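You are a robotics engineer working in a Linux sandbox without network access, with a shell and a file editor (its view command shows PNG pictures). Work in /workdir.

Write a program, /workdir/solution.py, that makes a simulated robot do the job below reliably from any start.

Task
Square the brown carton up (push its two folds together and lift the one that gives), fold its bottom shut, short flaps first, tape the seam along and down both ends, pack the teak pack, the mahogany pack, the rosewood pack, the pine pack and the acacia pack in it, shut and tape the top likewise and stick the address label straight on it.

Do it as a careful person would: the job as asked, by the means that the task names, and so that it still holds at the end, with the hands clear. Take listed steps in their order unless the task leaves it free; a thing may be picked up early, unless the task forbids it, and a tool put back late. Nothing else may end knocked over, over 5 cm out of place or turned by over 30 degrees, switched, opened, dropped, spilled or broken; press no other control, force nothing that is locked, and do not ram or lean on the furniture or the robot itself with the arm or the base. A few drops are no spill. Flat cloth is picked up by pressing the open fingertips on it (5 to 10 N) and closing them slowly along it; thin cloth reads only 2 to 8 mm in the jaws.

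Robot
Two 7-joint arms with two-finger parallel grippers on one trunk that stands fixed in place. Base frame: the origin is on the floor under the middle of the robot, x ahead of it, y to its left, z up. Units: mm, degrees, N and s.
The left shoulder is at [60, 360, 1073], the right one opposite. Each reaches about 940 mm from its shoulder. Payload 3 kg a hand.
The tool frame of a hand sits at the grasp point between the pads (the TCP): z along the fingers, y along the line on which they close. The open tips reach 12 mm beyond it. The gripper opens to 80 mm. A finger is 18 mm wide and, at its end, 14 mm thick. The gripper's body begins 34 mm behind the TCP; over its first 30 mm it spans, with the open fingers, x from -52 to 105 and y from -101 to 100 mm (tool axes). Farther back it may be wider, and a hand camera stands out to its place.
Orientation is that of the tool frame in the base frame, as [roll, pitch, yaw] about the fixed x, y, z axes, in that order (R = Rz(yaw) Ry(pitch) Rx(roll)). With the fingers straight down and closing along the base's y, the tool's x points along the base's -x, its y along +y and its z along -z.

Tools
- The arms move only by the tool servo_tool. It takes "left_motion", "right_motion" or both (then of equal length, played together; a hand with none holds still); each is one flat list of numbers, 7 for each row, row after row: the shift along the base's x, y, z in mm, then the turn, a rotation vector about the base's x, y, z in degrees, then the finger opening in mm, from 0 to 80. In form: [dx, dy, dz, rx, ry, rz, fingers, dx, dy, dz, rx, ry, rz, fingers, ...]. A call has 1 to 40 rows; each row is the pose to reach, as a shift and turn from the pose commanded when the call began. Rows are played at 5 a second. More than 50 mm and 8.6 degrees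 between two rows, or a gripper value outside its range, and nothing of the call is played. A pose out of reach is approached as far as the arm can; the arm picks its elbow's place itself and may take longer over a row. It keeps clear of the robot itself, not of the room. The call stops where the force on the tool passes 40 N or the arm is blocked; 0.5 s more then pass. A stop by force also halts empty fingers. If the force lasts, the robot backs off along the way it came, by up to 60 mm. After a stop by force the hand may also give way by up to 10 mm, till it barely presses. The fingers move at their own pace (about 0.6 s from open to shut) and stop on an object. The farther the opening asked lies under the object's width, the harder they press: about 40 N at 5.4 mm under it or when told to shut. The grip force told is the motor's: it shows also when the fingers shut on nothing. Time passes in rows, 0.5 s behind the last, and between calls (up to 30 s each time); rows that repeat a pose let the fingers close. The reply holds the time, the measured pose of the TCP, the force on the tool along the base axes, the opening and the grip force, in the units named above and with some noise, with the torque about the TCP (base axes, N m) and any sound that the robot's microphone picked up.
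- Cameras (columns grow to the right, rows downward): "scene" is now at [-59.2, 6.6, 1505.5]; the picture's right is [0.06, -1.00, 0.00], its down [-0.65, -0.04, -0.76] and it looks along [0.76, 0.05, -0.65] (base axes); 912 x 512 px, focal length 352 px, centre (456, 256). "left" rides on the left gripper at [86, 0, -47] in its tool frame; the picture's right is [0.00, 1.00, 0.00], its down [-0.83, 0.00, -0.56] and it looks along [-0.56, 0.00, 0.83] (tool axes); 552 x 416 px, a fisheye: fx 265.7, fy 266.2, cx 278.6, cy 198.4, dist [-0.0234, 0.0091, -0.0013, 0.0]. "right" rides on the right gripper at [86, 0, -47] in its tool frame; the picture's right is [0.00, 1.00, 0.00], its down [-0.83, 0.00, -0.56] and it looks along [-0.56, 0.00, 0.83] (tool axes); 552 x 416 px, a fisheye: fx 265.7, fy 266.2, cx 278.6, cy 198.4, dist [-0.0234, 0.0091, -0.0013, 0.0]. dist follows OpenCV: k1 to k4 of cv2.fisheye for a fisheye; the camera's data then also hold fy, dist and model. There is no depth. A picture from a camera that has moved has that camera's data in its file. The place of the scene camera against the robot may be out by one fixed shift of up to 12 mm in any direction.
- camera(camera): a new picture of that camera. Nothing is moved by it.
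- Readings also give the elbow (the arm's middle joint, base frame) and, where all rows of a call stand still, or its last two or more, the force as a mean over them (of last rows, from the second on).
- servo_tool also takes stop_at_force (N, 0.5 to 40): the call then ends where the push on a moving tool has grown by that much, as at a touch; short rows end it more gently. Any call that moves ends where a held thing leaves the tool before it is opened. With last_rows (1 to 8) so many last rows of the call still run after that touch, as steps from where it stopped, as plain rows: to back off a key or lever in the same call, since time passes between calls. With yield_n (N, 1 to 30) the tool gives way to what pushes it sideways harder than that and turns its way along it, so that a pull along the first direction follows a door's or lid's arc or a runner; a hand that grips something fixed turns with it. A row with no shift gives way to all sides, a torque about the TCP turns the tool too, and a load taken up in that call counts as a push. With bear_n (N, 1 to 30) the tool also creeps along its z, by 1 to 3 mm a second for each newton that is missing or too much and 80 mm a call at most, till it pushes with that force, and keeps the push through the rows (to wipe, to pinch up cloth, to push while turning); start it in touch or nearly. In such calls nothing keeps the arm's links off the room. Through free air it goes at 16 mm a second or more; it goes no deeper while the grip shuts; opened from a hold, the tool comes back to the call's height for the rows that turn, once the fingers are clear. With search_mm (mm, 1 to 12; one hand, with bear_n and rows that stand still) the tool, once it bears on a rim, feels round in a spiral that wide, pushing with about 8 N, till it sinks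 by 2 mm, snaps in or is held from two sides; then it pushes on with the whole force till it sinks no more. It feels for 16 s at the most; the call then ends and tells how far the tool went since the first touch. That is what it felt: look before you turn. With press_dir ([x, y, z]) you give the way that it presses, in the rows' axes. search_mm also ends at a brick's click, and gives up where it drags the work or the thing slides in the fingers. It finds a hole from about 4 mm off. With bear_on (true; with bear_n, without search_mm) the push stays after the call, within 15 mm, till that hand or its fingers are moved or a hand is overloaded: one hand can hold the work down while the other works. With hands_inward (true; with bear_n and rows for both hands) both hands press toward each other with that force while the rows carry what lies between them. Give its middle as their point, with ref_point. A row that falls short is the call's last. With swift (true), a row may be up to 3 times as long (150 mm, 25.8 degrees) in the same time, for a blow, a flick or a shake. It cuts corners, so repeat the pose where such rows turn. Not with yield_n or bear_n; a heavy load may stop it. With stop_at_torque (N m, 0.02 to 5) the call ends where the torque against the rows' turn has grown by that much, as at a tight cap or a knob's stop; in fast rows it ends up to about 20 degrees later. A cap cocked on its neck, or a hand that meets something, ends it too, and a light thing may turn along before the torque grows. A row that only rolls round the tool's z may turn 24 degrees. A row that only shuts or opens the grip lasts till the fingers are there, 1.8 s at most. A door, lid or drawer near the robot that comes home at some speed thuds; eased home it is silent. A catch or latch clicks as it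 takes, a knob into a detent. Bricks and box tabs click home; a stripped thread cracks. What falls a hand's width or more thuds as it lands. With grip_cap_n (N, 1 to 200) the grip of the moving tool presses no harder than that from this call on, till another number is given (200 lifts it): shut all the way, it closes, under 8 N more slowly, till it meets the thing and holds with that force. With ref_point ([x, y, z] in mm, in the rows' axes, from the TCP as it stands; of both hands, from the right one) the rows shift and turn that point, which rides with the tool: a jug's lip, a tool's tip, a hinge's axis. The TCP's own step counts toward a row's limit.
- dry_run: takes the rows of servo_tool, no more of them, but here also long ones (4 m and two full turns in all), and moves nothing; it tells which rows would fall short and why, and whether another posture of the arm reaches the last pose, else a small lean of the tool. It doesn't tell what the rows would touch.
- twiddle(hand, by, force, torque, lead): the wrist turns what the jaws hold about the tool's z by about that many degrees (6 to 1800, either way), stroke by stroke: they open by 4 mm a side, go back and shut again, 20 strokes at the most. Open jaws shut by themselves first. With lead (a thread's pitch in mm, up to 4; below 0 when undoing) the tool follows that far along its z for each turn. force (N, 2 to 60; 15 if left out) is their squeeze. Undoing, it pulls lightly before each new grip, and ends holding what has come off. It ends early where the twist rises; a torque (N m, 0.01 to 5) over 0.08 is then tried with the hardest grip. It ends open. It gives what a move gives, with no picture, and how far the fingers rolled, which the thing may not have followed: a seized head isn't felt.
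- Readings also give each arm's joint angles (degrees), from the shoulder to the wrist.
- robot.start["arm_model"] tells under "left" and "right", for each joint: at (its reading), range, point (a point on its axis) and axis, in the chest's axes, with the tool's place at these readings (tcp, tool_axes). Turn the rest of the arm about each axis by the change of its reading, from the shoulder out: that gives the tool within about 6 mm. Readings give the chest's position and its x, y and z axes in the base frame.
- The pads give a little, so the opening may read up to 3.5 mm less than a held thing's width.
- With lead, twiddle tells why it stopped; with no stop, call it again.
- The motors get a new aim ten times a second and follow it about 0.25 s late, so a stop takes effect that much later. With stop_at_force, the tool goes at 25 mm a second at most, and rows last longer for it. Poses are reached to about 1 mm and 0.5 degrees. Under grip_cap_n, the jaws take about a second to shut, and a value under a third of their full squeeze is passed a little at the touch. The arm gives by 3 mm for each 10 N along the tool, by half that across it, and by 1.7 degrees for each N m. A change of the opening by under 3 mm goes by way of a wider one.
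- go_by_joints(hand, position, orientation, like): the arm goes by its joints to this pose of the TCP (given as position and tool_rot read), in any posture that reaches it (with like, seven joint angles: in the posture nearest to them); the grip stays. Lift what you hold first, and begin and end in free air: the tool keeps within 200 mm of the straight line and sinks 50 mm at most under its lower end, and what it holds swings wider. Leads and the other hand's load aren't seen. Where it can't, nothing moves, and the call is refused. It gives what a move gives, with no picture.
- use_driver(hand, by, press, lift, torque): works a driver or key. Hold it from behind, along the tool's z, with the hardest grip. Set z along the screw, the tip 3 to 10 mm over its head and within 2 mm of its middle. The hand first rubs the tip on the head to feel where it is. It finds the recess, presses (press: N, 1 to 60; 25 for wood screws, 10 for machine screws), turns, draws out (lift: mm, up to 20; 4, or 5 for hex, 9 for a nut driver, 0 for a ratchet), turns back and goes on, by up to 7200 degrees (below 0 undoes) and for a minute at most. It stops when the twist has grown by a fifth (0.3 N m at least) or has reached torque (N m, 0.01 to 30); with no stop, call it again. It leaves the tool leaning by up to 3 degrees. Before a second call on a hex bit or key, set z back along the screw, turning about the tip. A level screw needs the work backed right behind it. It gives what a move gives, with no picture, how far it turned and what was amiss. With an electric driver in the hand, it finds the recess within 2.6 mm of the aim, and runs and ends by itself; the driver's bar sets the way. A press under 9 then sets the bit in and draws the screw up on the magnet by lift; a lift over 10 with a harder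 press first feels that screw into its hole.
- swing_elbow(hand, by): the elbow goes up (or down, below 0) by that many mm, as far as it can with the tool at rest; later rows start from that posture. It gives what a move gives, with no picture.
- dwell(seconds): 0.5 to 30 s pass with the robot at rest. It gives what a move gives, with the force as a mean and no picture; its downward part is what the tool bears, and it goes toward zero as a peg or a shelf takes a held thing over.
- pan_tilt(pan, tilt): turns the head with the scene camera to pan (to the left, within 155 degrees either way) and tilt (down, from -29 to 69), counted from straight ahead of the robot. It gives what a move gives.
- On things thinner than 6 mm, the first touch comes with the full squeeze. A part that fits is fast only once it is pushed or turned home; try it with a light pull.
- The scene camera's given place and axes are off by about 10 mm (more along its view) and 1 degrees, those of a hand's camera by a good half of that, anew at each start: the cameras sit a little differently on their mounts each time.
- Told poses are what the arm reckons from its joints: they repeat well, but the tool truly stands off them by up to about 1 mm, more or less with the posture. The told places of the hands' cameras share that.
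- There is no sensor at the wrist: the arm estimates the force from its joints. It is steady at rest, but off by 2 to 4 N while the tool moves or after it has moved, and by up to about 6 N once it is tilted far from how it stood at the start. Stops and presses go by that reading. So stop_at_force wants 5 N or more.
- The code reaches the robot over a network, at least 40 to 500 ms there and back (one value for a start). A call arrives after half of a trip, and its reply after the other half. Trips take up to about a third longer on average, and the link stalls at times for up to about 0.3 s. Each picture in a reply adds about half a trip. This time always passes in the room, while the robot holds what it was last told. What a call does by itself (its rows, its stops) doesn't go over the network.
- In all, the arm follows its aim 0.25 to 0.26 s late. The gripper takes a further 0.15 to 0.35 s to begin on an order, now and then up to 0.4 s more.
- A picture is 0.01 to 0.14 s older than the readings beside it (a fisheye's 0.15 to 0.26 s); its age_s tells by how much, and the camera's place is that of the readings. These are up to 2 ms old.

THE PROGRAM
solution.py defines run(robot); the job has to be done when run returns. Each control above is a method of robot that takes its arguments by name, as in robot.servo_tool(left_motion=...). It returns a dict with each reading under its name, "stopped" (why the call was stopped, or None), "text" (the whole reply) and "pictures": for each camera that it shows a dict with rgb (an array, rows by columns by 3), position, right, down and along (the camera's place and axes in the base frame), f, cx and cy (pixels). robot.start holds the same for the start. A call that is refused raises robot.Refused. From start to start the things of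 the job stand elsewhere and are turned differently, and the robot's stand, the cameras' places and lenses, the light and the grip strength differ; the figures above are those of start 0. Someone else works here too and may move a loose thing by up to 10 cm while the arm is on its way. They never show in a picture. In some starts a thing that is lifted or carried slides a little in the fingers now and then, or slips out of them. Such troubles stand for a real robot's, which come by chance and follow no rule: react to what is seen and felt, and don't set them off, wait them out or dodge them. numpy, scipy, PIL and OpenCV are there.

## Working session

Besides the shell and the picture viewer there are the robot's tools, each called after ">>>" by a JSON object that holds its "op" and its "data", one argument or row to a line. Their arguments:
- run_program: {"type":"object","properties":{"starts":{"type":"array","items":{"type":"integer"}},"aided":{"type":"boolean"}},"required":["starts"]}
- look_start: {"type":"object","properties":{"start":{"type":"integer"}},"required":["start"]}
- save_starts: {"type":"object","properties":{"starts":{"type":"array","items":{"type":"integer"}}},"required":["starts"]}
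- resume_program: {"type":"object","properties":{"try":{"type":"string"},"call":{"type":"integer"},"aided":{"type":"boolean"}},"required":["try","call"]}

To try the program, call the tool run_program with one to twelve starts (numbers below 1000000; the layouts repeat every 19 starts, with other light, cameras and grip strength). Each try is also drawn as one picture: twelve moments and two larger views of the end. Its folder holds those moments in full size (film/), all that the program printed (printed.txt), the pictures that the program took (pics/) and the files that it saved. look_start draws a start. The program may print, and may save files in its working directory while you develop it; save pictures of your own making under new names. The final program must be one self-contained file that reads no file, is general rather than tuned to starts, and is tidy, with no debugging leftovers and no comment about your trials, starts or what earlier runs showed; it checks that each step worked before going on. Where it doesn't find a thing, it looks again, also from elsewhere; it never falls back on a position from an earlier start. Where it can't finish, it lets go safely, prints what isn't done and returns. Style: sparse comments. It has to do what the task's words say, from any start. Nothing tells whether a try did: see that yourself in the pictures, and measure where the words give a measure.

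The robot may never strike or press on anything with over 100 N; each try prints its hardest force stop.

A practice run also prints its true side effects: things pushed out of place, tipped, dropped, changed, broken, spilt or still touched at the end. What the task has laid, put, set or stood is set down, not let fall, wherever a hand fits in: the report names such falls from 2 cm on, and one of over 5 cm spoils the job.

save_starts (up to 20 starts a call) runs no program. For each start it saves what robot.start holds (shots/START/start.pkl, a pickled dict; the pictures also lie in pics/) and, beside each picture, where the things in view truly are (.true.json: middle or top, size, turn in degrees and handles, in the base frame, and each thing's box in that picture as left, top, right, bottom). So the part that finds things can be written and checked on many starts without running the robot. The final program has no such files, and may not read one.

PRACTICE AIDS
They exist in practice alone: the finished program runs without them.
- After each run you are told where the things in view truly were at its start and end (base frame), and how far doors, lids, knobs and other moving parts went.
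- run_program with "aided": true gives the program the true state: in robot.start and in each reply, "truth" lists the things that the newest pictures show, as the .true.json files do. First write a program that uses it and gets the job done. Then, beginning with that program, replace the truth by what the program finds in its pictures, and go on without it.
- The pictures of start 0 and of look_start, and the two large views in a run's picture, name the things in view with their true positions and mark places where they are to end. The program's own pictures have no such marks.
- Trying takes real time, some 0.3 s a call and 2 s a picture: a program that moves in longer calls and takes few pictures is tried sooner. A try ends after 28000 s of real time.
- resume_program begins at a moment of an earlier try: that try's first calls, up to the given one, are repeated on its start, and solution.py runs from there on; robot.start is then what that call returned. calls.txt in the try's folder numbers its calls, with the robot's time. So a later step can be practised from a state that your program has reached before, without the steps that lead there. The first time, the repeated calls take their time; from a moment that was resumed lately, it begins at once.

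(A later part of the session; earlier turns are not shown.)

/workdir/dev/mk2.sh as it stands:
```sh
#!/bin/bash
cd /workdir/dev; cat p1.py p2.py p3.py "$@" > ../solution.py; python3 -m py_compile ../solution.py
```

```bash
cd /workdir/dev; sed -n 750,1090p p3.py; cat dbg.py
```

```text
                    then = self.box_place(self.pack_room(h, to, yaw), others, h)
                    for R, covered in ways if then is not None else ():
                        c = self.box_place(covered + [patch(to, yaw, (48, 23))], self.others())
                        if c is not None:
                            plans.append((cost + norm(c - self.box.c) + norm(then - c), h, (to, R), c))
        return min(plans, key=lambda p: p[0])[1:] if plans else None

    def draws(self, h, at):
        """Places to slide a pack to, each with the ways to hold the hand for it and what it then covers."""
        b, S = self.b, self.b.shoulder[h] * FLAT + Z * TABLE
        out, far = bearing(at - S), b.span(h, at) - NEAR
        places = [S + heading(out + turn) * (NEAR - r) for turn in range(-10, 11, 2) for r in (12, 45, 90)]
        if far > 0:
            tilt = lerp(far, [10, 50, 80, 105], [8, 18, 30, 42])
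            R = frame(-Z * cos(tilt) + heading(out) * sin(tilt), heading(out))
            return [(to, [(R, [patch(p, out, (60 + back, wide), (-back, 0)) for p in (at, to) for back, wide in ((far / 3, 102), (far * 1.35, 80))])])
                    for to in places]
        places += [at + heading(t) * d for d in (40, 80, 120) for t in range(0, 360, 45)]
        leaning = {facing: frame(-Z * cos(18) - heading(facing) * sin(18), heading(facing)) for facing in range(0, 360, 90)}
        return [(to, [(R, [q for p in (at, to) for q in self.hand_room(h, p + heading(facing) * 20, facing)]) for facing, R in leaning.items()
                      if all(b.span(h, p + heading(facing) * 90) < NEAR and abs(b.roll(h, (p, R)) + 45) < 150 for p in (at, to))])
                for to in places if b.span(h, to) < NEAR - 10]

    def draw_in(self, h, pack, to, R):
        """Slides a pack under the fingertips, which press on its middle or as near to it as they reach."""
        b, at = self.b, pack.at
        out = unit((at - b.shoulder[h]) * FLAT) * (b.span(h, at) > NEAR)
        short = np.clip(b.span(h, at) - 888, 0, 1 / max(*np.abs(out @ rot(Z, pack.yaw))[:2] / A(41, 16), .01))

        def tip(p, z): return p - out * short + Z * (PACK + z) - R @ A(-9 * np.sign(R[2, 0]), 0, 12), R, 6

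        b.reach(985, **{h: tip(at - out * 90, 200)})
        b.mv(h, tip(at - out * 60, 80), tip(at - out * 15, 25), step=25)
        b.mv(h, tip(at, 6), tip(at, -4), step=4, hold=1)
        b.mv(h, tip(to, -4), step=10, hold=1)
        b.mv(h, tip(to, 10), tip(to - out * 20, 200), step=25)

    def shunt(self, wood):
        """Pushes a pack that lies close to the carton's left end away with the carton itself."""
        c, found = self.box.c, self.seen[wood]
        ahead, left, _ = found.at - c
        expect(abs(ahead) < 100 and 0 < left < 260, f'the {wood} pack is out of reach')
        self.swing(90, c + Y * 130)
        self.seen[wood] = found._replace(at=found.at + Y * (285 - left))
        self.swing(90, c)

    def topple(self, h, wood):
        """Tips a standing pack over by its upper edge, or pushes a propped one down, to the side with more room."""
        b, (at, yaw, shape, _) = self.b, self.seen[wood]
        height = STANDING[shape]

        def free(side):
            lands = at + side * (14 + height / 2)
            return min(room([patch(lands, yaw, (48, height / 2))], self.others(wood) + self.box.base), lands[0] - 600, NEAR - b.span(h, lands) + 60)
        side = max((heading(yaw + 90), heading(yaw - 90)), key=free)
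        R = self.lean(h, max(at, at + side * (30 + height * .6), key=lambda p: b.span(h, p))) @ self.pack_grip(h, at, yaw)[1]

        def tip(t, z=-2.5):
            return at + side * (28 - 7 * cos(t) + height * sin(t)) + Z * (7 * sin(t) + height * cos(t) + z) - R[:, 2] * 12, R, 0

        way = [tip(0, 30), tip(0, 6), *map(tip, range(0, 41, 5))]
        if shape == 'propped':
            way = [shifted(tip(0, z - height), side * a) for a, z in ((-70, 80), (-70, PACK + 6), (10, PACK + 6))]
        b.reach(985, **{h: way[0]})
        b.mv(h, *way, step=4)
        b.mv(h, shifted(up(way[-1], 18), side * 25), up(way[-1], 120), step=15)
        self.seen[wood] = Found(at + side * (14 + height / 2), yaw + 90 * (shape == 'on end'), 'lying', 1)

    def see_pack(self, h, wood):
        def afar(at, _):
            return {h: eye_pose(self.b.nearer(h, at + Z * 310, min(660, self.b.span(h, at) - 110)), bearing(at - self.b.shoulder[h]), 0)}

        self.b.park(*set(HANDS) - {h})
        return self.locate(wood, afar, 985)

    def pack(self, wood):
        b = self.b
        self.see_box()
        if wood in self.lifted:
            self.arrange(min(HANDS, key=lambda h: b.span(h, self.box.c)), wood)
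            if wood in self.seen:
                self.see_pack(min(HANDS, key=lambda h: b.span(h, self.seen[wood].at)), wood)
        for _ in range(10):
            if wood not in self.seen:
                return
            before, plan = self.seen[wood], self.plan_pack(wood)
            if not plan:
                self.shunt(wood)
                continue
            h, draw, c = plan
            if norm(c - self.box.c):
                self.swing(90, c)
                continue
            found = self.see_pack(h, wood)
            if norm(found.at - before.at) > 8 or found.shape != before.shape:
                continue
            if found.shape in STANDING:
                self.topple(h, wood)
            elif draw is None:
                self.move_pack(h, wood)
            else:
                self.draw_in(h, found, *draw)
                self.seen[wood] = found._replace(at=draw[0])
                self.see_pack(h, wood)
        raise Trouble(f"the {wood} pack doesn't come within reach")

    def move_pack(self, h, wood):
        b, (at, yaw, *_) = self.b, self.seen[wood]
        pick = self.pack_grip(h, at, yaw)
        b.reach(975, **{h: up(pick, 100)})
        found = find([b.shoot(h)], LOOKS[wood], at, 130)
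        self.seen[wood] = found or self.seen[wood]
        if found and norm(found.at - at) < 12 and abs(wrap(found.yaw - yaw, 180)) < 10:
            pick = turned(pick, at, rot(Z, wrap(found.yaw - yaw, 180)), found.at - at)
            b.mv(h, up(pick, 30))
            b.mv(h, pick, hold=1, stop_at_force=15)
            b.grip(h, 0, hold=3)
            expect(41 < b.gap(h) < 50, f"the {wood} pack isn't between the fingers")
            self.lifted.add(wood)
            b.mv(h, up(pick, 50)[:2], step=12)
            self.stow(h, wood, pick[:2])

    def inside(self, h, a, z, opening=None, off=ACROSS, lean=0):
        """The hand in the open carton, by a toward the end that is farther from its arm."""
        box = self.box.facing(90)
        inward = box.s * INWARD[h]
        return box.c + box.n * off + inward * a + Z * z, frame(-Z + inward * sin(lerp(a, [17, 26], [0, 8])) - box.n * sin(lean), -box.n), opening

    def enter(self, h, opening=None):
        inside = functools.partial(self.inside, h)
        self.b.reach(975, **{h: inside(0, 215, opening, off=12, lean=6)})
        self.b.mv(h, inside(0, 146, off=12, lean=6), inside(0, 146, off=33, lean=6), inside(0, 118, off=31, lean=3), step=5, stop_at_force=12)

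    def stow(self, h, wood, pick):
        b = self.b
        try:
            self.enter(h)
        except Trouble:
            if b.holds(h):
                b.reach(975, **{h: up(pick, 30)})
                b.mv(h, pick, step=8, hold=1)
                b.grip(h, 66)
            else:
                self.seen[wood] = self.seen[wood]._replace(at=(b.pos(h) * .7 + pick[0] * .3) * FLAT + Z * TABLE)
            raise
        self.arrange(h, wood, self.deposit(h))

    def stack(self):
        return max((top for a, top in self.packed if abs(a) < 44), default=0)

    def free_ends(self, h):
        return [end * INWARD[h] for end in (-1, 1) if not self.stack() and all(a * end < 44 for a, _ in self.packed)]

    def deposit(self, h, lag=0):
        """The first two packs go to the carton's ends, the others on a stack between them: that leaves the short flaps room to bend."""
        off = np.clip(ACROSS - lag, *PLAY)
        b, inside = self.b, functools.partial(self.inside, h, off=off)
        end = next(iter(self.free_ends(h)), 0)
        a, low = (0, 26, -21)[end], max(34, FLOOR + 25 + self.stack())
        with contextlib.suppress(Trouble):
            b.mv(h, inside(0, max(70, low + 12)), inside(a, low + 12), step=12, hold=1)
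            b.mv(h, inside(a, low), step=4, hold=1)
        held = b.holds(h)
        b.grip(h, 58)
        if end and held:
            b.mv(h, inside(a, 55))
            self.shove(h, end, 73, np.clip(off + lag, *PLAY), 34)
        b.mv(h, inside(0, b.aim[h][0][2] - TABLE + 2), inside(0, 235), step=30)
        return Found(inside(95 * end, 0)[0], self.box.yaw + 90, self.stack() + PACK, held)

    def shove(self, h, end, reach, off, z):
        """Pushes a pack toward an end with a finger's back, so far from the middle."""
        b, inside = self.b, functools.partial(self.inside, h, off=off)
        back, on = (-19, min(17, reach - 14)) if end > 0 else (26, -min(19, reach - 14))
        with contextlib.suppress(Trouble):
            b.mv(h, inside(back, z + 21, 0), step=20, hold=2)
            b.mv(h, inside(back, z), inside(on, z), step=8)
            b.mv(h, *[inside(on, z, np.clip(2 * (reach - 14 - abs(on)), 0, opening)) for opening in (20, 40, 60, 72, 80)], hold=2)
        b.mv(h, inside(0, z + 2, min(60, b.aim[h][2])))

    def see_inside(self, h, wood):
        b, box, over = self.b, self.box.facing(90), self.inside(h, 0, 235, 80)
        b.park(*set(HANDS) - {h})
        if norm(b.aim[h][0] - over[0]) > 5:
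            b.reach(975, **{h: over})
        cam = brightened(b.shoot(h), b.mount[h], plane(box.c + Z * 7, box.s, box.n, range(-115, 116, 5), range(-20, 81, 5)))
        found = find([cam], PACKED[wood], box.c, (70, 105))
        if found and all(abs((found.at - box.c) @ box.s - a) > 15 or top != found.shape for a, top in self.packed):
            return found

    def arrange(self, h, wood, laid=None):
        """Looks for a pack in the carton and, as far as the hand gets at it, sets it in its place; laid is where it was let go of."""
        b, box, inside = self.b, self.box.facing(90), functools.partial(self.inside, h)
        inward = box.s * INWARD[h]
        for tries in range(6, -1, -1):
            found = self.see_inside(h, wood)
            if not (found or laid):
                return
            at, yaw, top, _ = found or laid
            u, a, n = heading(yaw), (at - box.c) @ inward, (at - box.c) @ box.n
            half, end, off = 48 * abs(u @ box.s) + 23 * abs(u @ box.n), 1 if a > 0 else -1, np.clip(n, *PLAY)
            placed = abs(a) < 14 and top == self.stack() + PACK and not self.free_ends(h) and laid and laid.score
            if placed or abs(a) - half > 65 or not (found and tries):
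                break
            along = a + (off - n) * (u @ inward) / (u @ box.n) if half < 42 else np.inf
            if -34 < along < 39 and abs(n - off) < 38 and top % PACK == 0:
                laid = self.regrip(h, np.clip(along, -21, 26), off, max(34, FLOOR + top - 3), n - off) or found._replace(score=0)
            elif tries > 4 and not (laid and laid.score or self.stack()) and half < 42 and top % PACK == 0:
                self.draw_back(h, a, off, 2 * FLOOR + top + 12)
                laid = found._replace(score=0)
            elif end in self.free_ends(h) or half >= 42 and not self.stack():
                beside = room([patch(at, yaw, (48, 23))], [patch(inside(-19 if end > 0 else 26, 0)[0], box.yaw, (14, 9))]) > 2
                reach = (73 if half < 42 else 119 - 2 * half) if end in self.free_ends(h) else 26
                self.enter(h, 0)
                self.shove(h, end, reach, off, 34 if beside else FLOOR + top + 11)
                b.mv(h, inside(0, 235), step=30)
                laid = found._replace(score=0)
            else:
                break
        self.packed.append((a * INWARD[h], top))
        del self.seen[wood]

    def draw_back(self, h, a, off, z):
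        """Draws a pack from an end toward the middle under one fingertip."""
        b, inside, end = self.b, functools.partial(self.inside, h, off=off), np.sign(a)
        on = np.clip(a - 47 * end, -21, 17)
        self.enter(h, 80)
        with contextlib.suppress(Trouble):
            b.mv(h, inside(on, 118), inside(on, z + 8), step=20)
            b.mv(h, inside(on, z - 4.5), step=3, hold=1)
            b.mv(h, *[inside(-17 * end, z - 4.5, opening) for opening in range(80, 29, -10)], step=6, hold=1)
        b.mv(h, up(b.aim[h], 15), inside(0, 118), inside(0, 235), step=20)

    def regrip(self, h, a, off, z, lag):
        """Takes a pack up again, lag off its middle, and sets it down in its place."""
        b, inside = self.b, functools.partial(self.inside, h, off=off)
        self.enter(h, 80)
        with contextlib.suppress(Trouble):
            b.mv(h, inside(a, 118), inside(a, z), hold=1, stop_at_force=12)
            b.grip(h, 0, hold=3)
            expect(41 < b.gap(h) < 50, "the pack isn't between the fingers")
            b.mv(h, inside(a, max(z, FLOOR + 25 + self.stack()) + 40), step=10)
            return self.deposit(h, lag)
        b.grip(h, 80)
        b.mv(h, inside(a, 118), inside(0, 118), inside(0, 235), step=20)

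    # Labelling

    def label(self):
        b = self.b
        if self.box.c[1] > 75:
            self.choose_place([SEAM])
            self.spin(self.box.yaw)
        for tries in (1, 0):
            box = self.see_box().facing(SEAM)
            look = Look({'stuck': [Part('pale', (0, 0), LABEL, box.top[2] + 1 - TABLE)]}, range(-90, 90, 3), .6)
            stuck = find([b.shoot(h) for h in HANDS], look, box.c, 90)
            if stuck or not tries:
                break
            self.take_label()
            self.lay_label(box)
        expect(stuck and abs(wrap(stuck.yaw - box.yaw, 180)) < 8, "the label isn't straight on the carton")
        u = heading(wrap(stuck.yaw, 180))

        def dab(a, w, z):
            return label_grip(stuck.at * FLAT + u * a + np.cross(Z, u) * w + Z * (box.top[2] + z), u, 90, -1, 0)

        b.park('left')
        b.reach(960, right=dab(-40, 0, 40))
        b.mv('right', dab(-40, 0, 10), step=15, hold=1)
        b.mv('right', *[dab(a, w, z) for a in (-40, 0, 40) for w in (0, 24, -24) for z in (8, 8, 4, 1, -2, -3, -3, 3, 8)])

    def take_label(self):
        """Lifts and pinches the label's free end and lets it hang."""
        b = self.b

        def fingers(at, yaw):
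            """Skewed so that they don't line up with the forearm."""
            off = yaw - bearing(at - b.shoulder['right'])
            side = 1 if off > 4 else -1
            return side, max(0, .8 * (32 - side * off))

        def over(at, yaw, back, z, opening, pitch):
            return label_grip(at + Z * (FEEDER + z) - heading(yaw) * back, heading(yaw), pitch, *fingers(at, yaw), opening)

        def scoop(a, opening=26, back=0):
            """The lower pad under the label's last third, which is bent up by a."""
            tip = THIRD * A(cos(a) + .5, sin(a)) - 13 * A(cos(38), sin(38)) + (opening / 2 + 1.5) * A(-sin(38), cos(38))
            return over(*found, tip[0] + back, tip[1], opening, 38)

        b.park('left')
        if self.pinch:
            b.reach(1010, right=over(*self.seen['label'][:2], 60, 200, 80, 80))
            if not find([b.shoot('right')], LOOKS['label'], self.seen['label'].at, 20):  # It clings to a finger.
                return b.grip('right', 0, hold=4)
        found = self.locate('label', lambda *p: {'right': over(*p, 60, 130, 80, 80)}, 950)[:2]
        self.pinch = fingers(*found)
        b.reach(940, right=over(*found, 80, 130, 26, 75))
        b.mv('right', over(*found, 80, 60, 26, 38), scoop(-10, back=35), step=25)
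        b.mv('right', scoop(-10), step=8, hold=1)
        b.mv('right', *map(scoop, range(-5, 41, 5)), *[scoop(42, opening) for opening in (26, 20, 20, 14, 14, 9, 9, 4, 4, 4, 0)], hold=3)
        b.mv('right', over(*found, 42, 26, 0, 38), over(*found, 50, 48, 0, 38), over(*found, 60, 110, 0, 38), step=6)
        b.mv('right', over(*found, 60, 200, 0, 75))

    def lay_label(self, box):
        """Sets the label's lower end on a long flap, lays it down and holds it with one finger while the other comes off the glue."""
        b, (side, skew) = self.b, self.pinch
        u, middle = box.s * side, box.top - box.n * 43 + box.s * 40 * ramp(b.span('right', box.c), 710, 755)

        def lay(t, z=0, opening=0):
            crease = middle + u * (52 - 2 * THIRD * cos(t)) + Z * (2 * THIRD * sin(t) + z)
            return label_grip(crease + (Z * sin(85) - u * cos(85)) * (THIRD - 13), u, 85, side, skew, opening)

        def peel(a, opening, pull=0):
            pitch = lerp(a, [13, 85], [96, 85])
            tip = middle + u * (52 - 2 * THIRD - 26 * cos(a)) + Z * (level + 26 * sin(a))
            return label_grip(tip + (u * sin(pitch) + Z * cos(pitch)) * (opening / 2 - pull), u, pitch, side, skew, opening)

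        b.reach(995, right=lay(85, 25))
        b.mv('right', *map(lay, (85, 78, 70, 62, 54, 46, 38, 30, 22, 14, 7, 0)), step=5, hold=1)
        level = 5 - self.bear(lay(0, 2.5), Z, 2.5)
        b.mv('right', *[peel(85, opening) for opening in range(4, 37, 4)], *[peel(a, 36) for a in (85, 85, *range(76, 12, -9))])
        level -= self.bear(peel(13, 36), Z, 3.5)
        b.mv('right', *[peel(13, opening, opening - 36) for opening in range(40, 81, 4)], hold=3)
        b.mv('right', up(b.aim['right'], 50), step=10)


def run(robot):
    job = Job(robot)
    steps = job.steps()
    for k, (_, step, *arguments) in enumerate(steps):
        why = job.attempt(step, *arguments)
        if why:
            print(f'Stopped: {why}. Not done:', '; '.join(name for name, *_ in steps[k:]))
            return
    print('The carton is packed, taped and labelled.')


# ---- dev only
import pickle, sys
np.set_printoptions(precision=1, suppress=True, linewidth=250)
_log = open('log.txt', 'w', buffering=1)
_S = {'n': 0, 'truth': {}, 'b': None}
def L(*a): print(*a, file=_log)
def _who():
    f, out = sys._getframe(2), []
    while f:
        if f.f_code.co_name in Job.__dict__ and f.f_code.co_name != 'attempt': out.append('%s:%d' % (f.f_code.co_name, f.f_lineno))
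        f = f.f_back
    return '<'.join(out[:2])
def _tell(T):
    out = []
    for t in T:
        n = t['name'].replace('brown carton', 'C')
        if 'now' in t:
            if 'flap' in n and abs(t['now']) < .5 or n in ('C back wall', 'C right wall'): continue
            out.append('%s %.1f' % (n[2:].replace(' flap', '').replace('bottom', 'B').replace('top', 'T'), t['now']))
        elif n == 'C inside': out.append('in %s %s' % (t['top'], t['yaw']))
        elif 'pack' in n and t['foot_top_z'][0] > 741: out.append('%s %s %s %s' % (n[:2], t['centre'], t['yaw'], t['tilt']))
    return '; '.join(sorted(out))
class _Spy:
    def __init__(s, r): s.r, s.start, s.Refused = r, r.start, r.Refused
    def __getattr__(s, k):
        def f(**a):
            _S['n'] += 1
            try: return getattr(s.r, k)(**a)
            except s.Refused as e:
                L('REFUSED', k, e); _S['n'] -= 1; raise
        return f
_play = Bot.play
def _p(b, rows, **o):
    try: _play(b, rows, **o)
    except Trouble as e:
        L('  !!', e, [l[:300] for l in b.last['text'].split('\n') if 'as far as' in l or 'stopped' in l]); raise
    finally:
        L('#%d t=%.0f %s' % (_S['n'], b.last['time'], _who()), *['| %s %s g%s F%s %.1f/%.0f q%s' % (h[0], b.pos(h).round(), b.give(h), A(*b.last[h + '_contact_force']).round(), b.gap(h), b.last[h + '_grip_force'], A(*b.last[h + '_joint angles']).astype(int)) for h in rows],
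          *[l for l in b.last['text'].split('\n') if l.startswith('heard')])
Bot.play = _p
_shoot = Bot.shoot
def _s(b, c):
    new = c not in b.pictures; cam = _shoot(b, c); _S['b'] = b
    if new:
        T = b.last.get('truth') or []
        _S['truth'].update({t['name']: t for t in T})
        pickle.dump({**cam.pic, 'truth': T, 'fix': b.mount.get(c), 'card': b.card.get(c)}, open('%03d%s.pkl' % (_S['n'], c[0]), 'wb'))
        L('  pic %03d%s' % (_S['n'], c[0]), _who(), _tell(T))
    return cam
Bot.shoot = _s
def _f(cams, look, at, within):
    found = _find(cams, look, at, within); shapes, yaws, _ = look
    k = next((n for n, v in [*LOOKS.items(), *PACKED.items(), *[(n, l) for n, ls in FALLEN.items() for l in ls]] if v[0] is shapes), 'label' if 'stuck' in shapes else 'box' if 85 in shapes and 3 in shapes else 'carton')
    if not found:
        score, a, y = search(cams, next(iter(shapes.values())), at, within, yaws)
        L('  find %s x%d NONE (first shape: score %.2f fit %.2f)' % (k, len(cams), score, refine(cams, next(iter(shapes.values())), a, y)[2]), a[:2], y); return found
    name, dy = {'carton': ('brown carton', 90), 'box': ('brown carton inside', 0), 'tape gun': ('red tape gun', 0), 'label': ('address label', 90)}.get(k, (k + ' pack', 0))
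    t = _S['truth'].get(name)
    a = found.at + (heading(found.yaw + 90) * 85 * cos(found.shape) if k == 'carton' else 0)
    err = t and ('err', (a - A(*t.get('centre', t.get('top'))))[:2], '%.1f' % wrap(found.yaw - t['yaw'] - dy, 180))
    L('  find %s/%s x%d score %.2f fit %.2f' % (k, found.shape, len(cams), found.score, refine(cams, shapes[found.shape], *found[:2])[2]), found.at[:2], '%.1f' % found.yaw, *(err or ()))
    return found
_find, find = find, _f
_attempt = Job.attempt
def _a(j, step, *a):
    def wrapped(*a):
        L('STEP', step.__name__, a, 'call', _S['n'])
        def plain(v): return (v.c, v.yaw, v.hinge) if isinstance(v, Box) else tuple(v) if isinstance(v, Found) else {k: plain(x) for k, x in v.items()} if isinstance(v, dict) else v
            pickle.dump({'job': {k: plain(v) for k, v in j.__dict__.items() if k != 'b'}, 'mount': j.b.mount, 'card': j.b.card}, open('state%03d.pk' % _S['n'], 'wb'))
        try: return step(*a)
        except Exception as e:
            L('TROUBLE', repr(e)); str(e) and print('t=%.0f #%d %s: %s' % (j.b.last['time'], _S['n'], step.__name__, str(e)[:70])); raise
    return _attempt(j, wrapped, *a)
Job.attempt = _a
_run = run
def run(robot): _run(_Spy(robot))
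```

```bash
cd /workdir/dev; ./mk2.sh; time python3 scan2.py 3 5 12 2>&1 | tail -20; nproc; ./mk2.sh dbg.py
```

```text
L3 t=1360 place [675. -20.]

L5 t=1343 place [675. -20.]

L12 t=1375 place [675. -20.]

2
real	0m11.800s
user	0m11.781s
sys	0m0.107s
```

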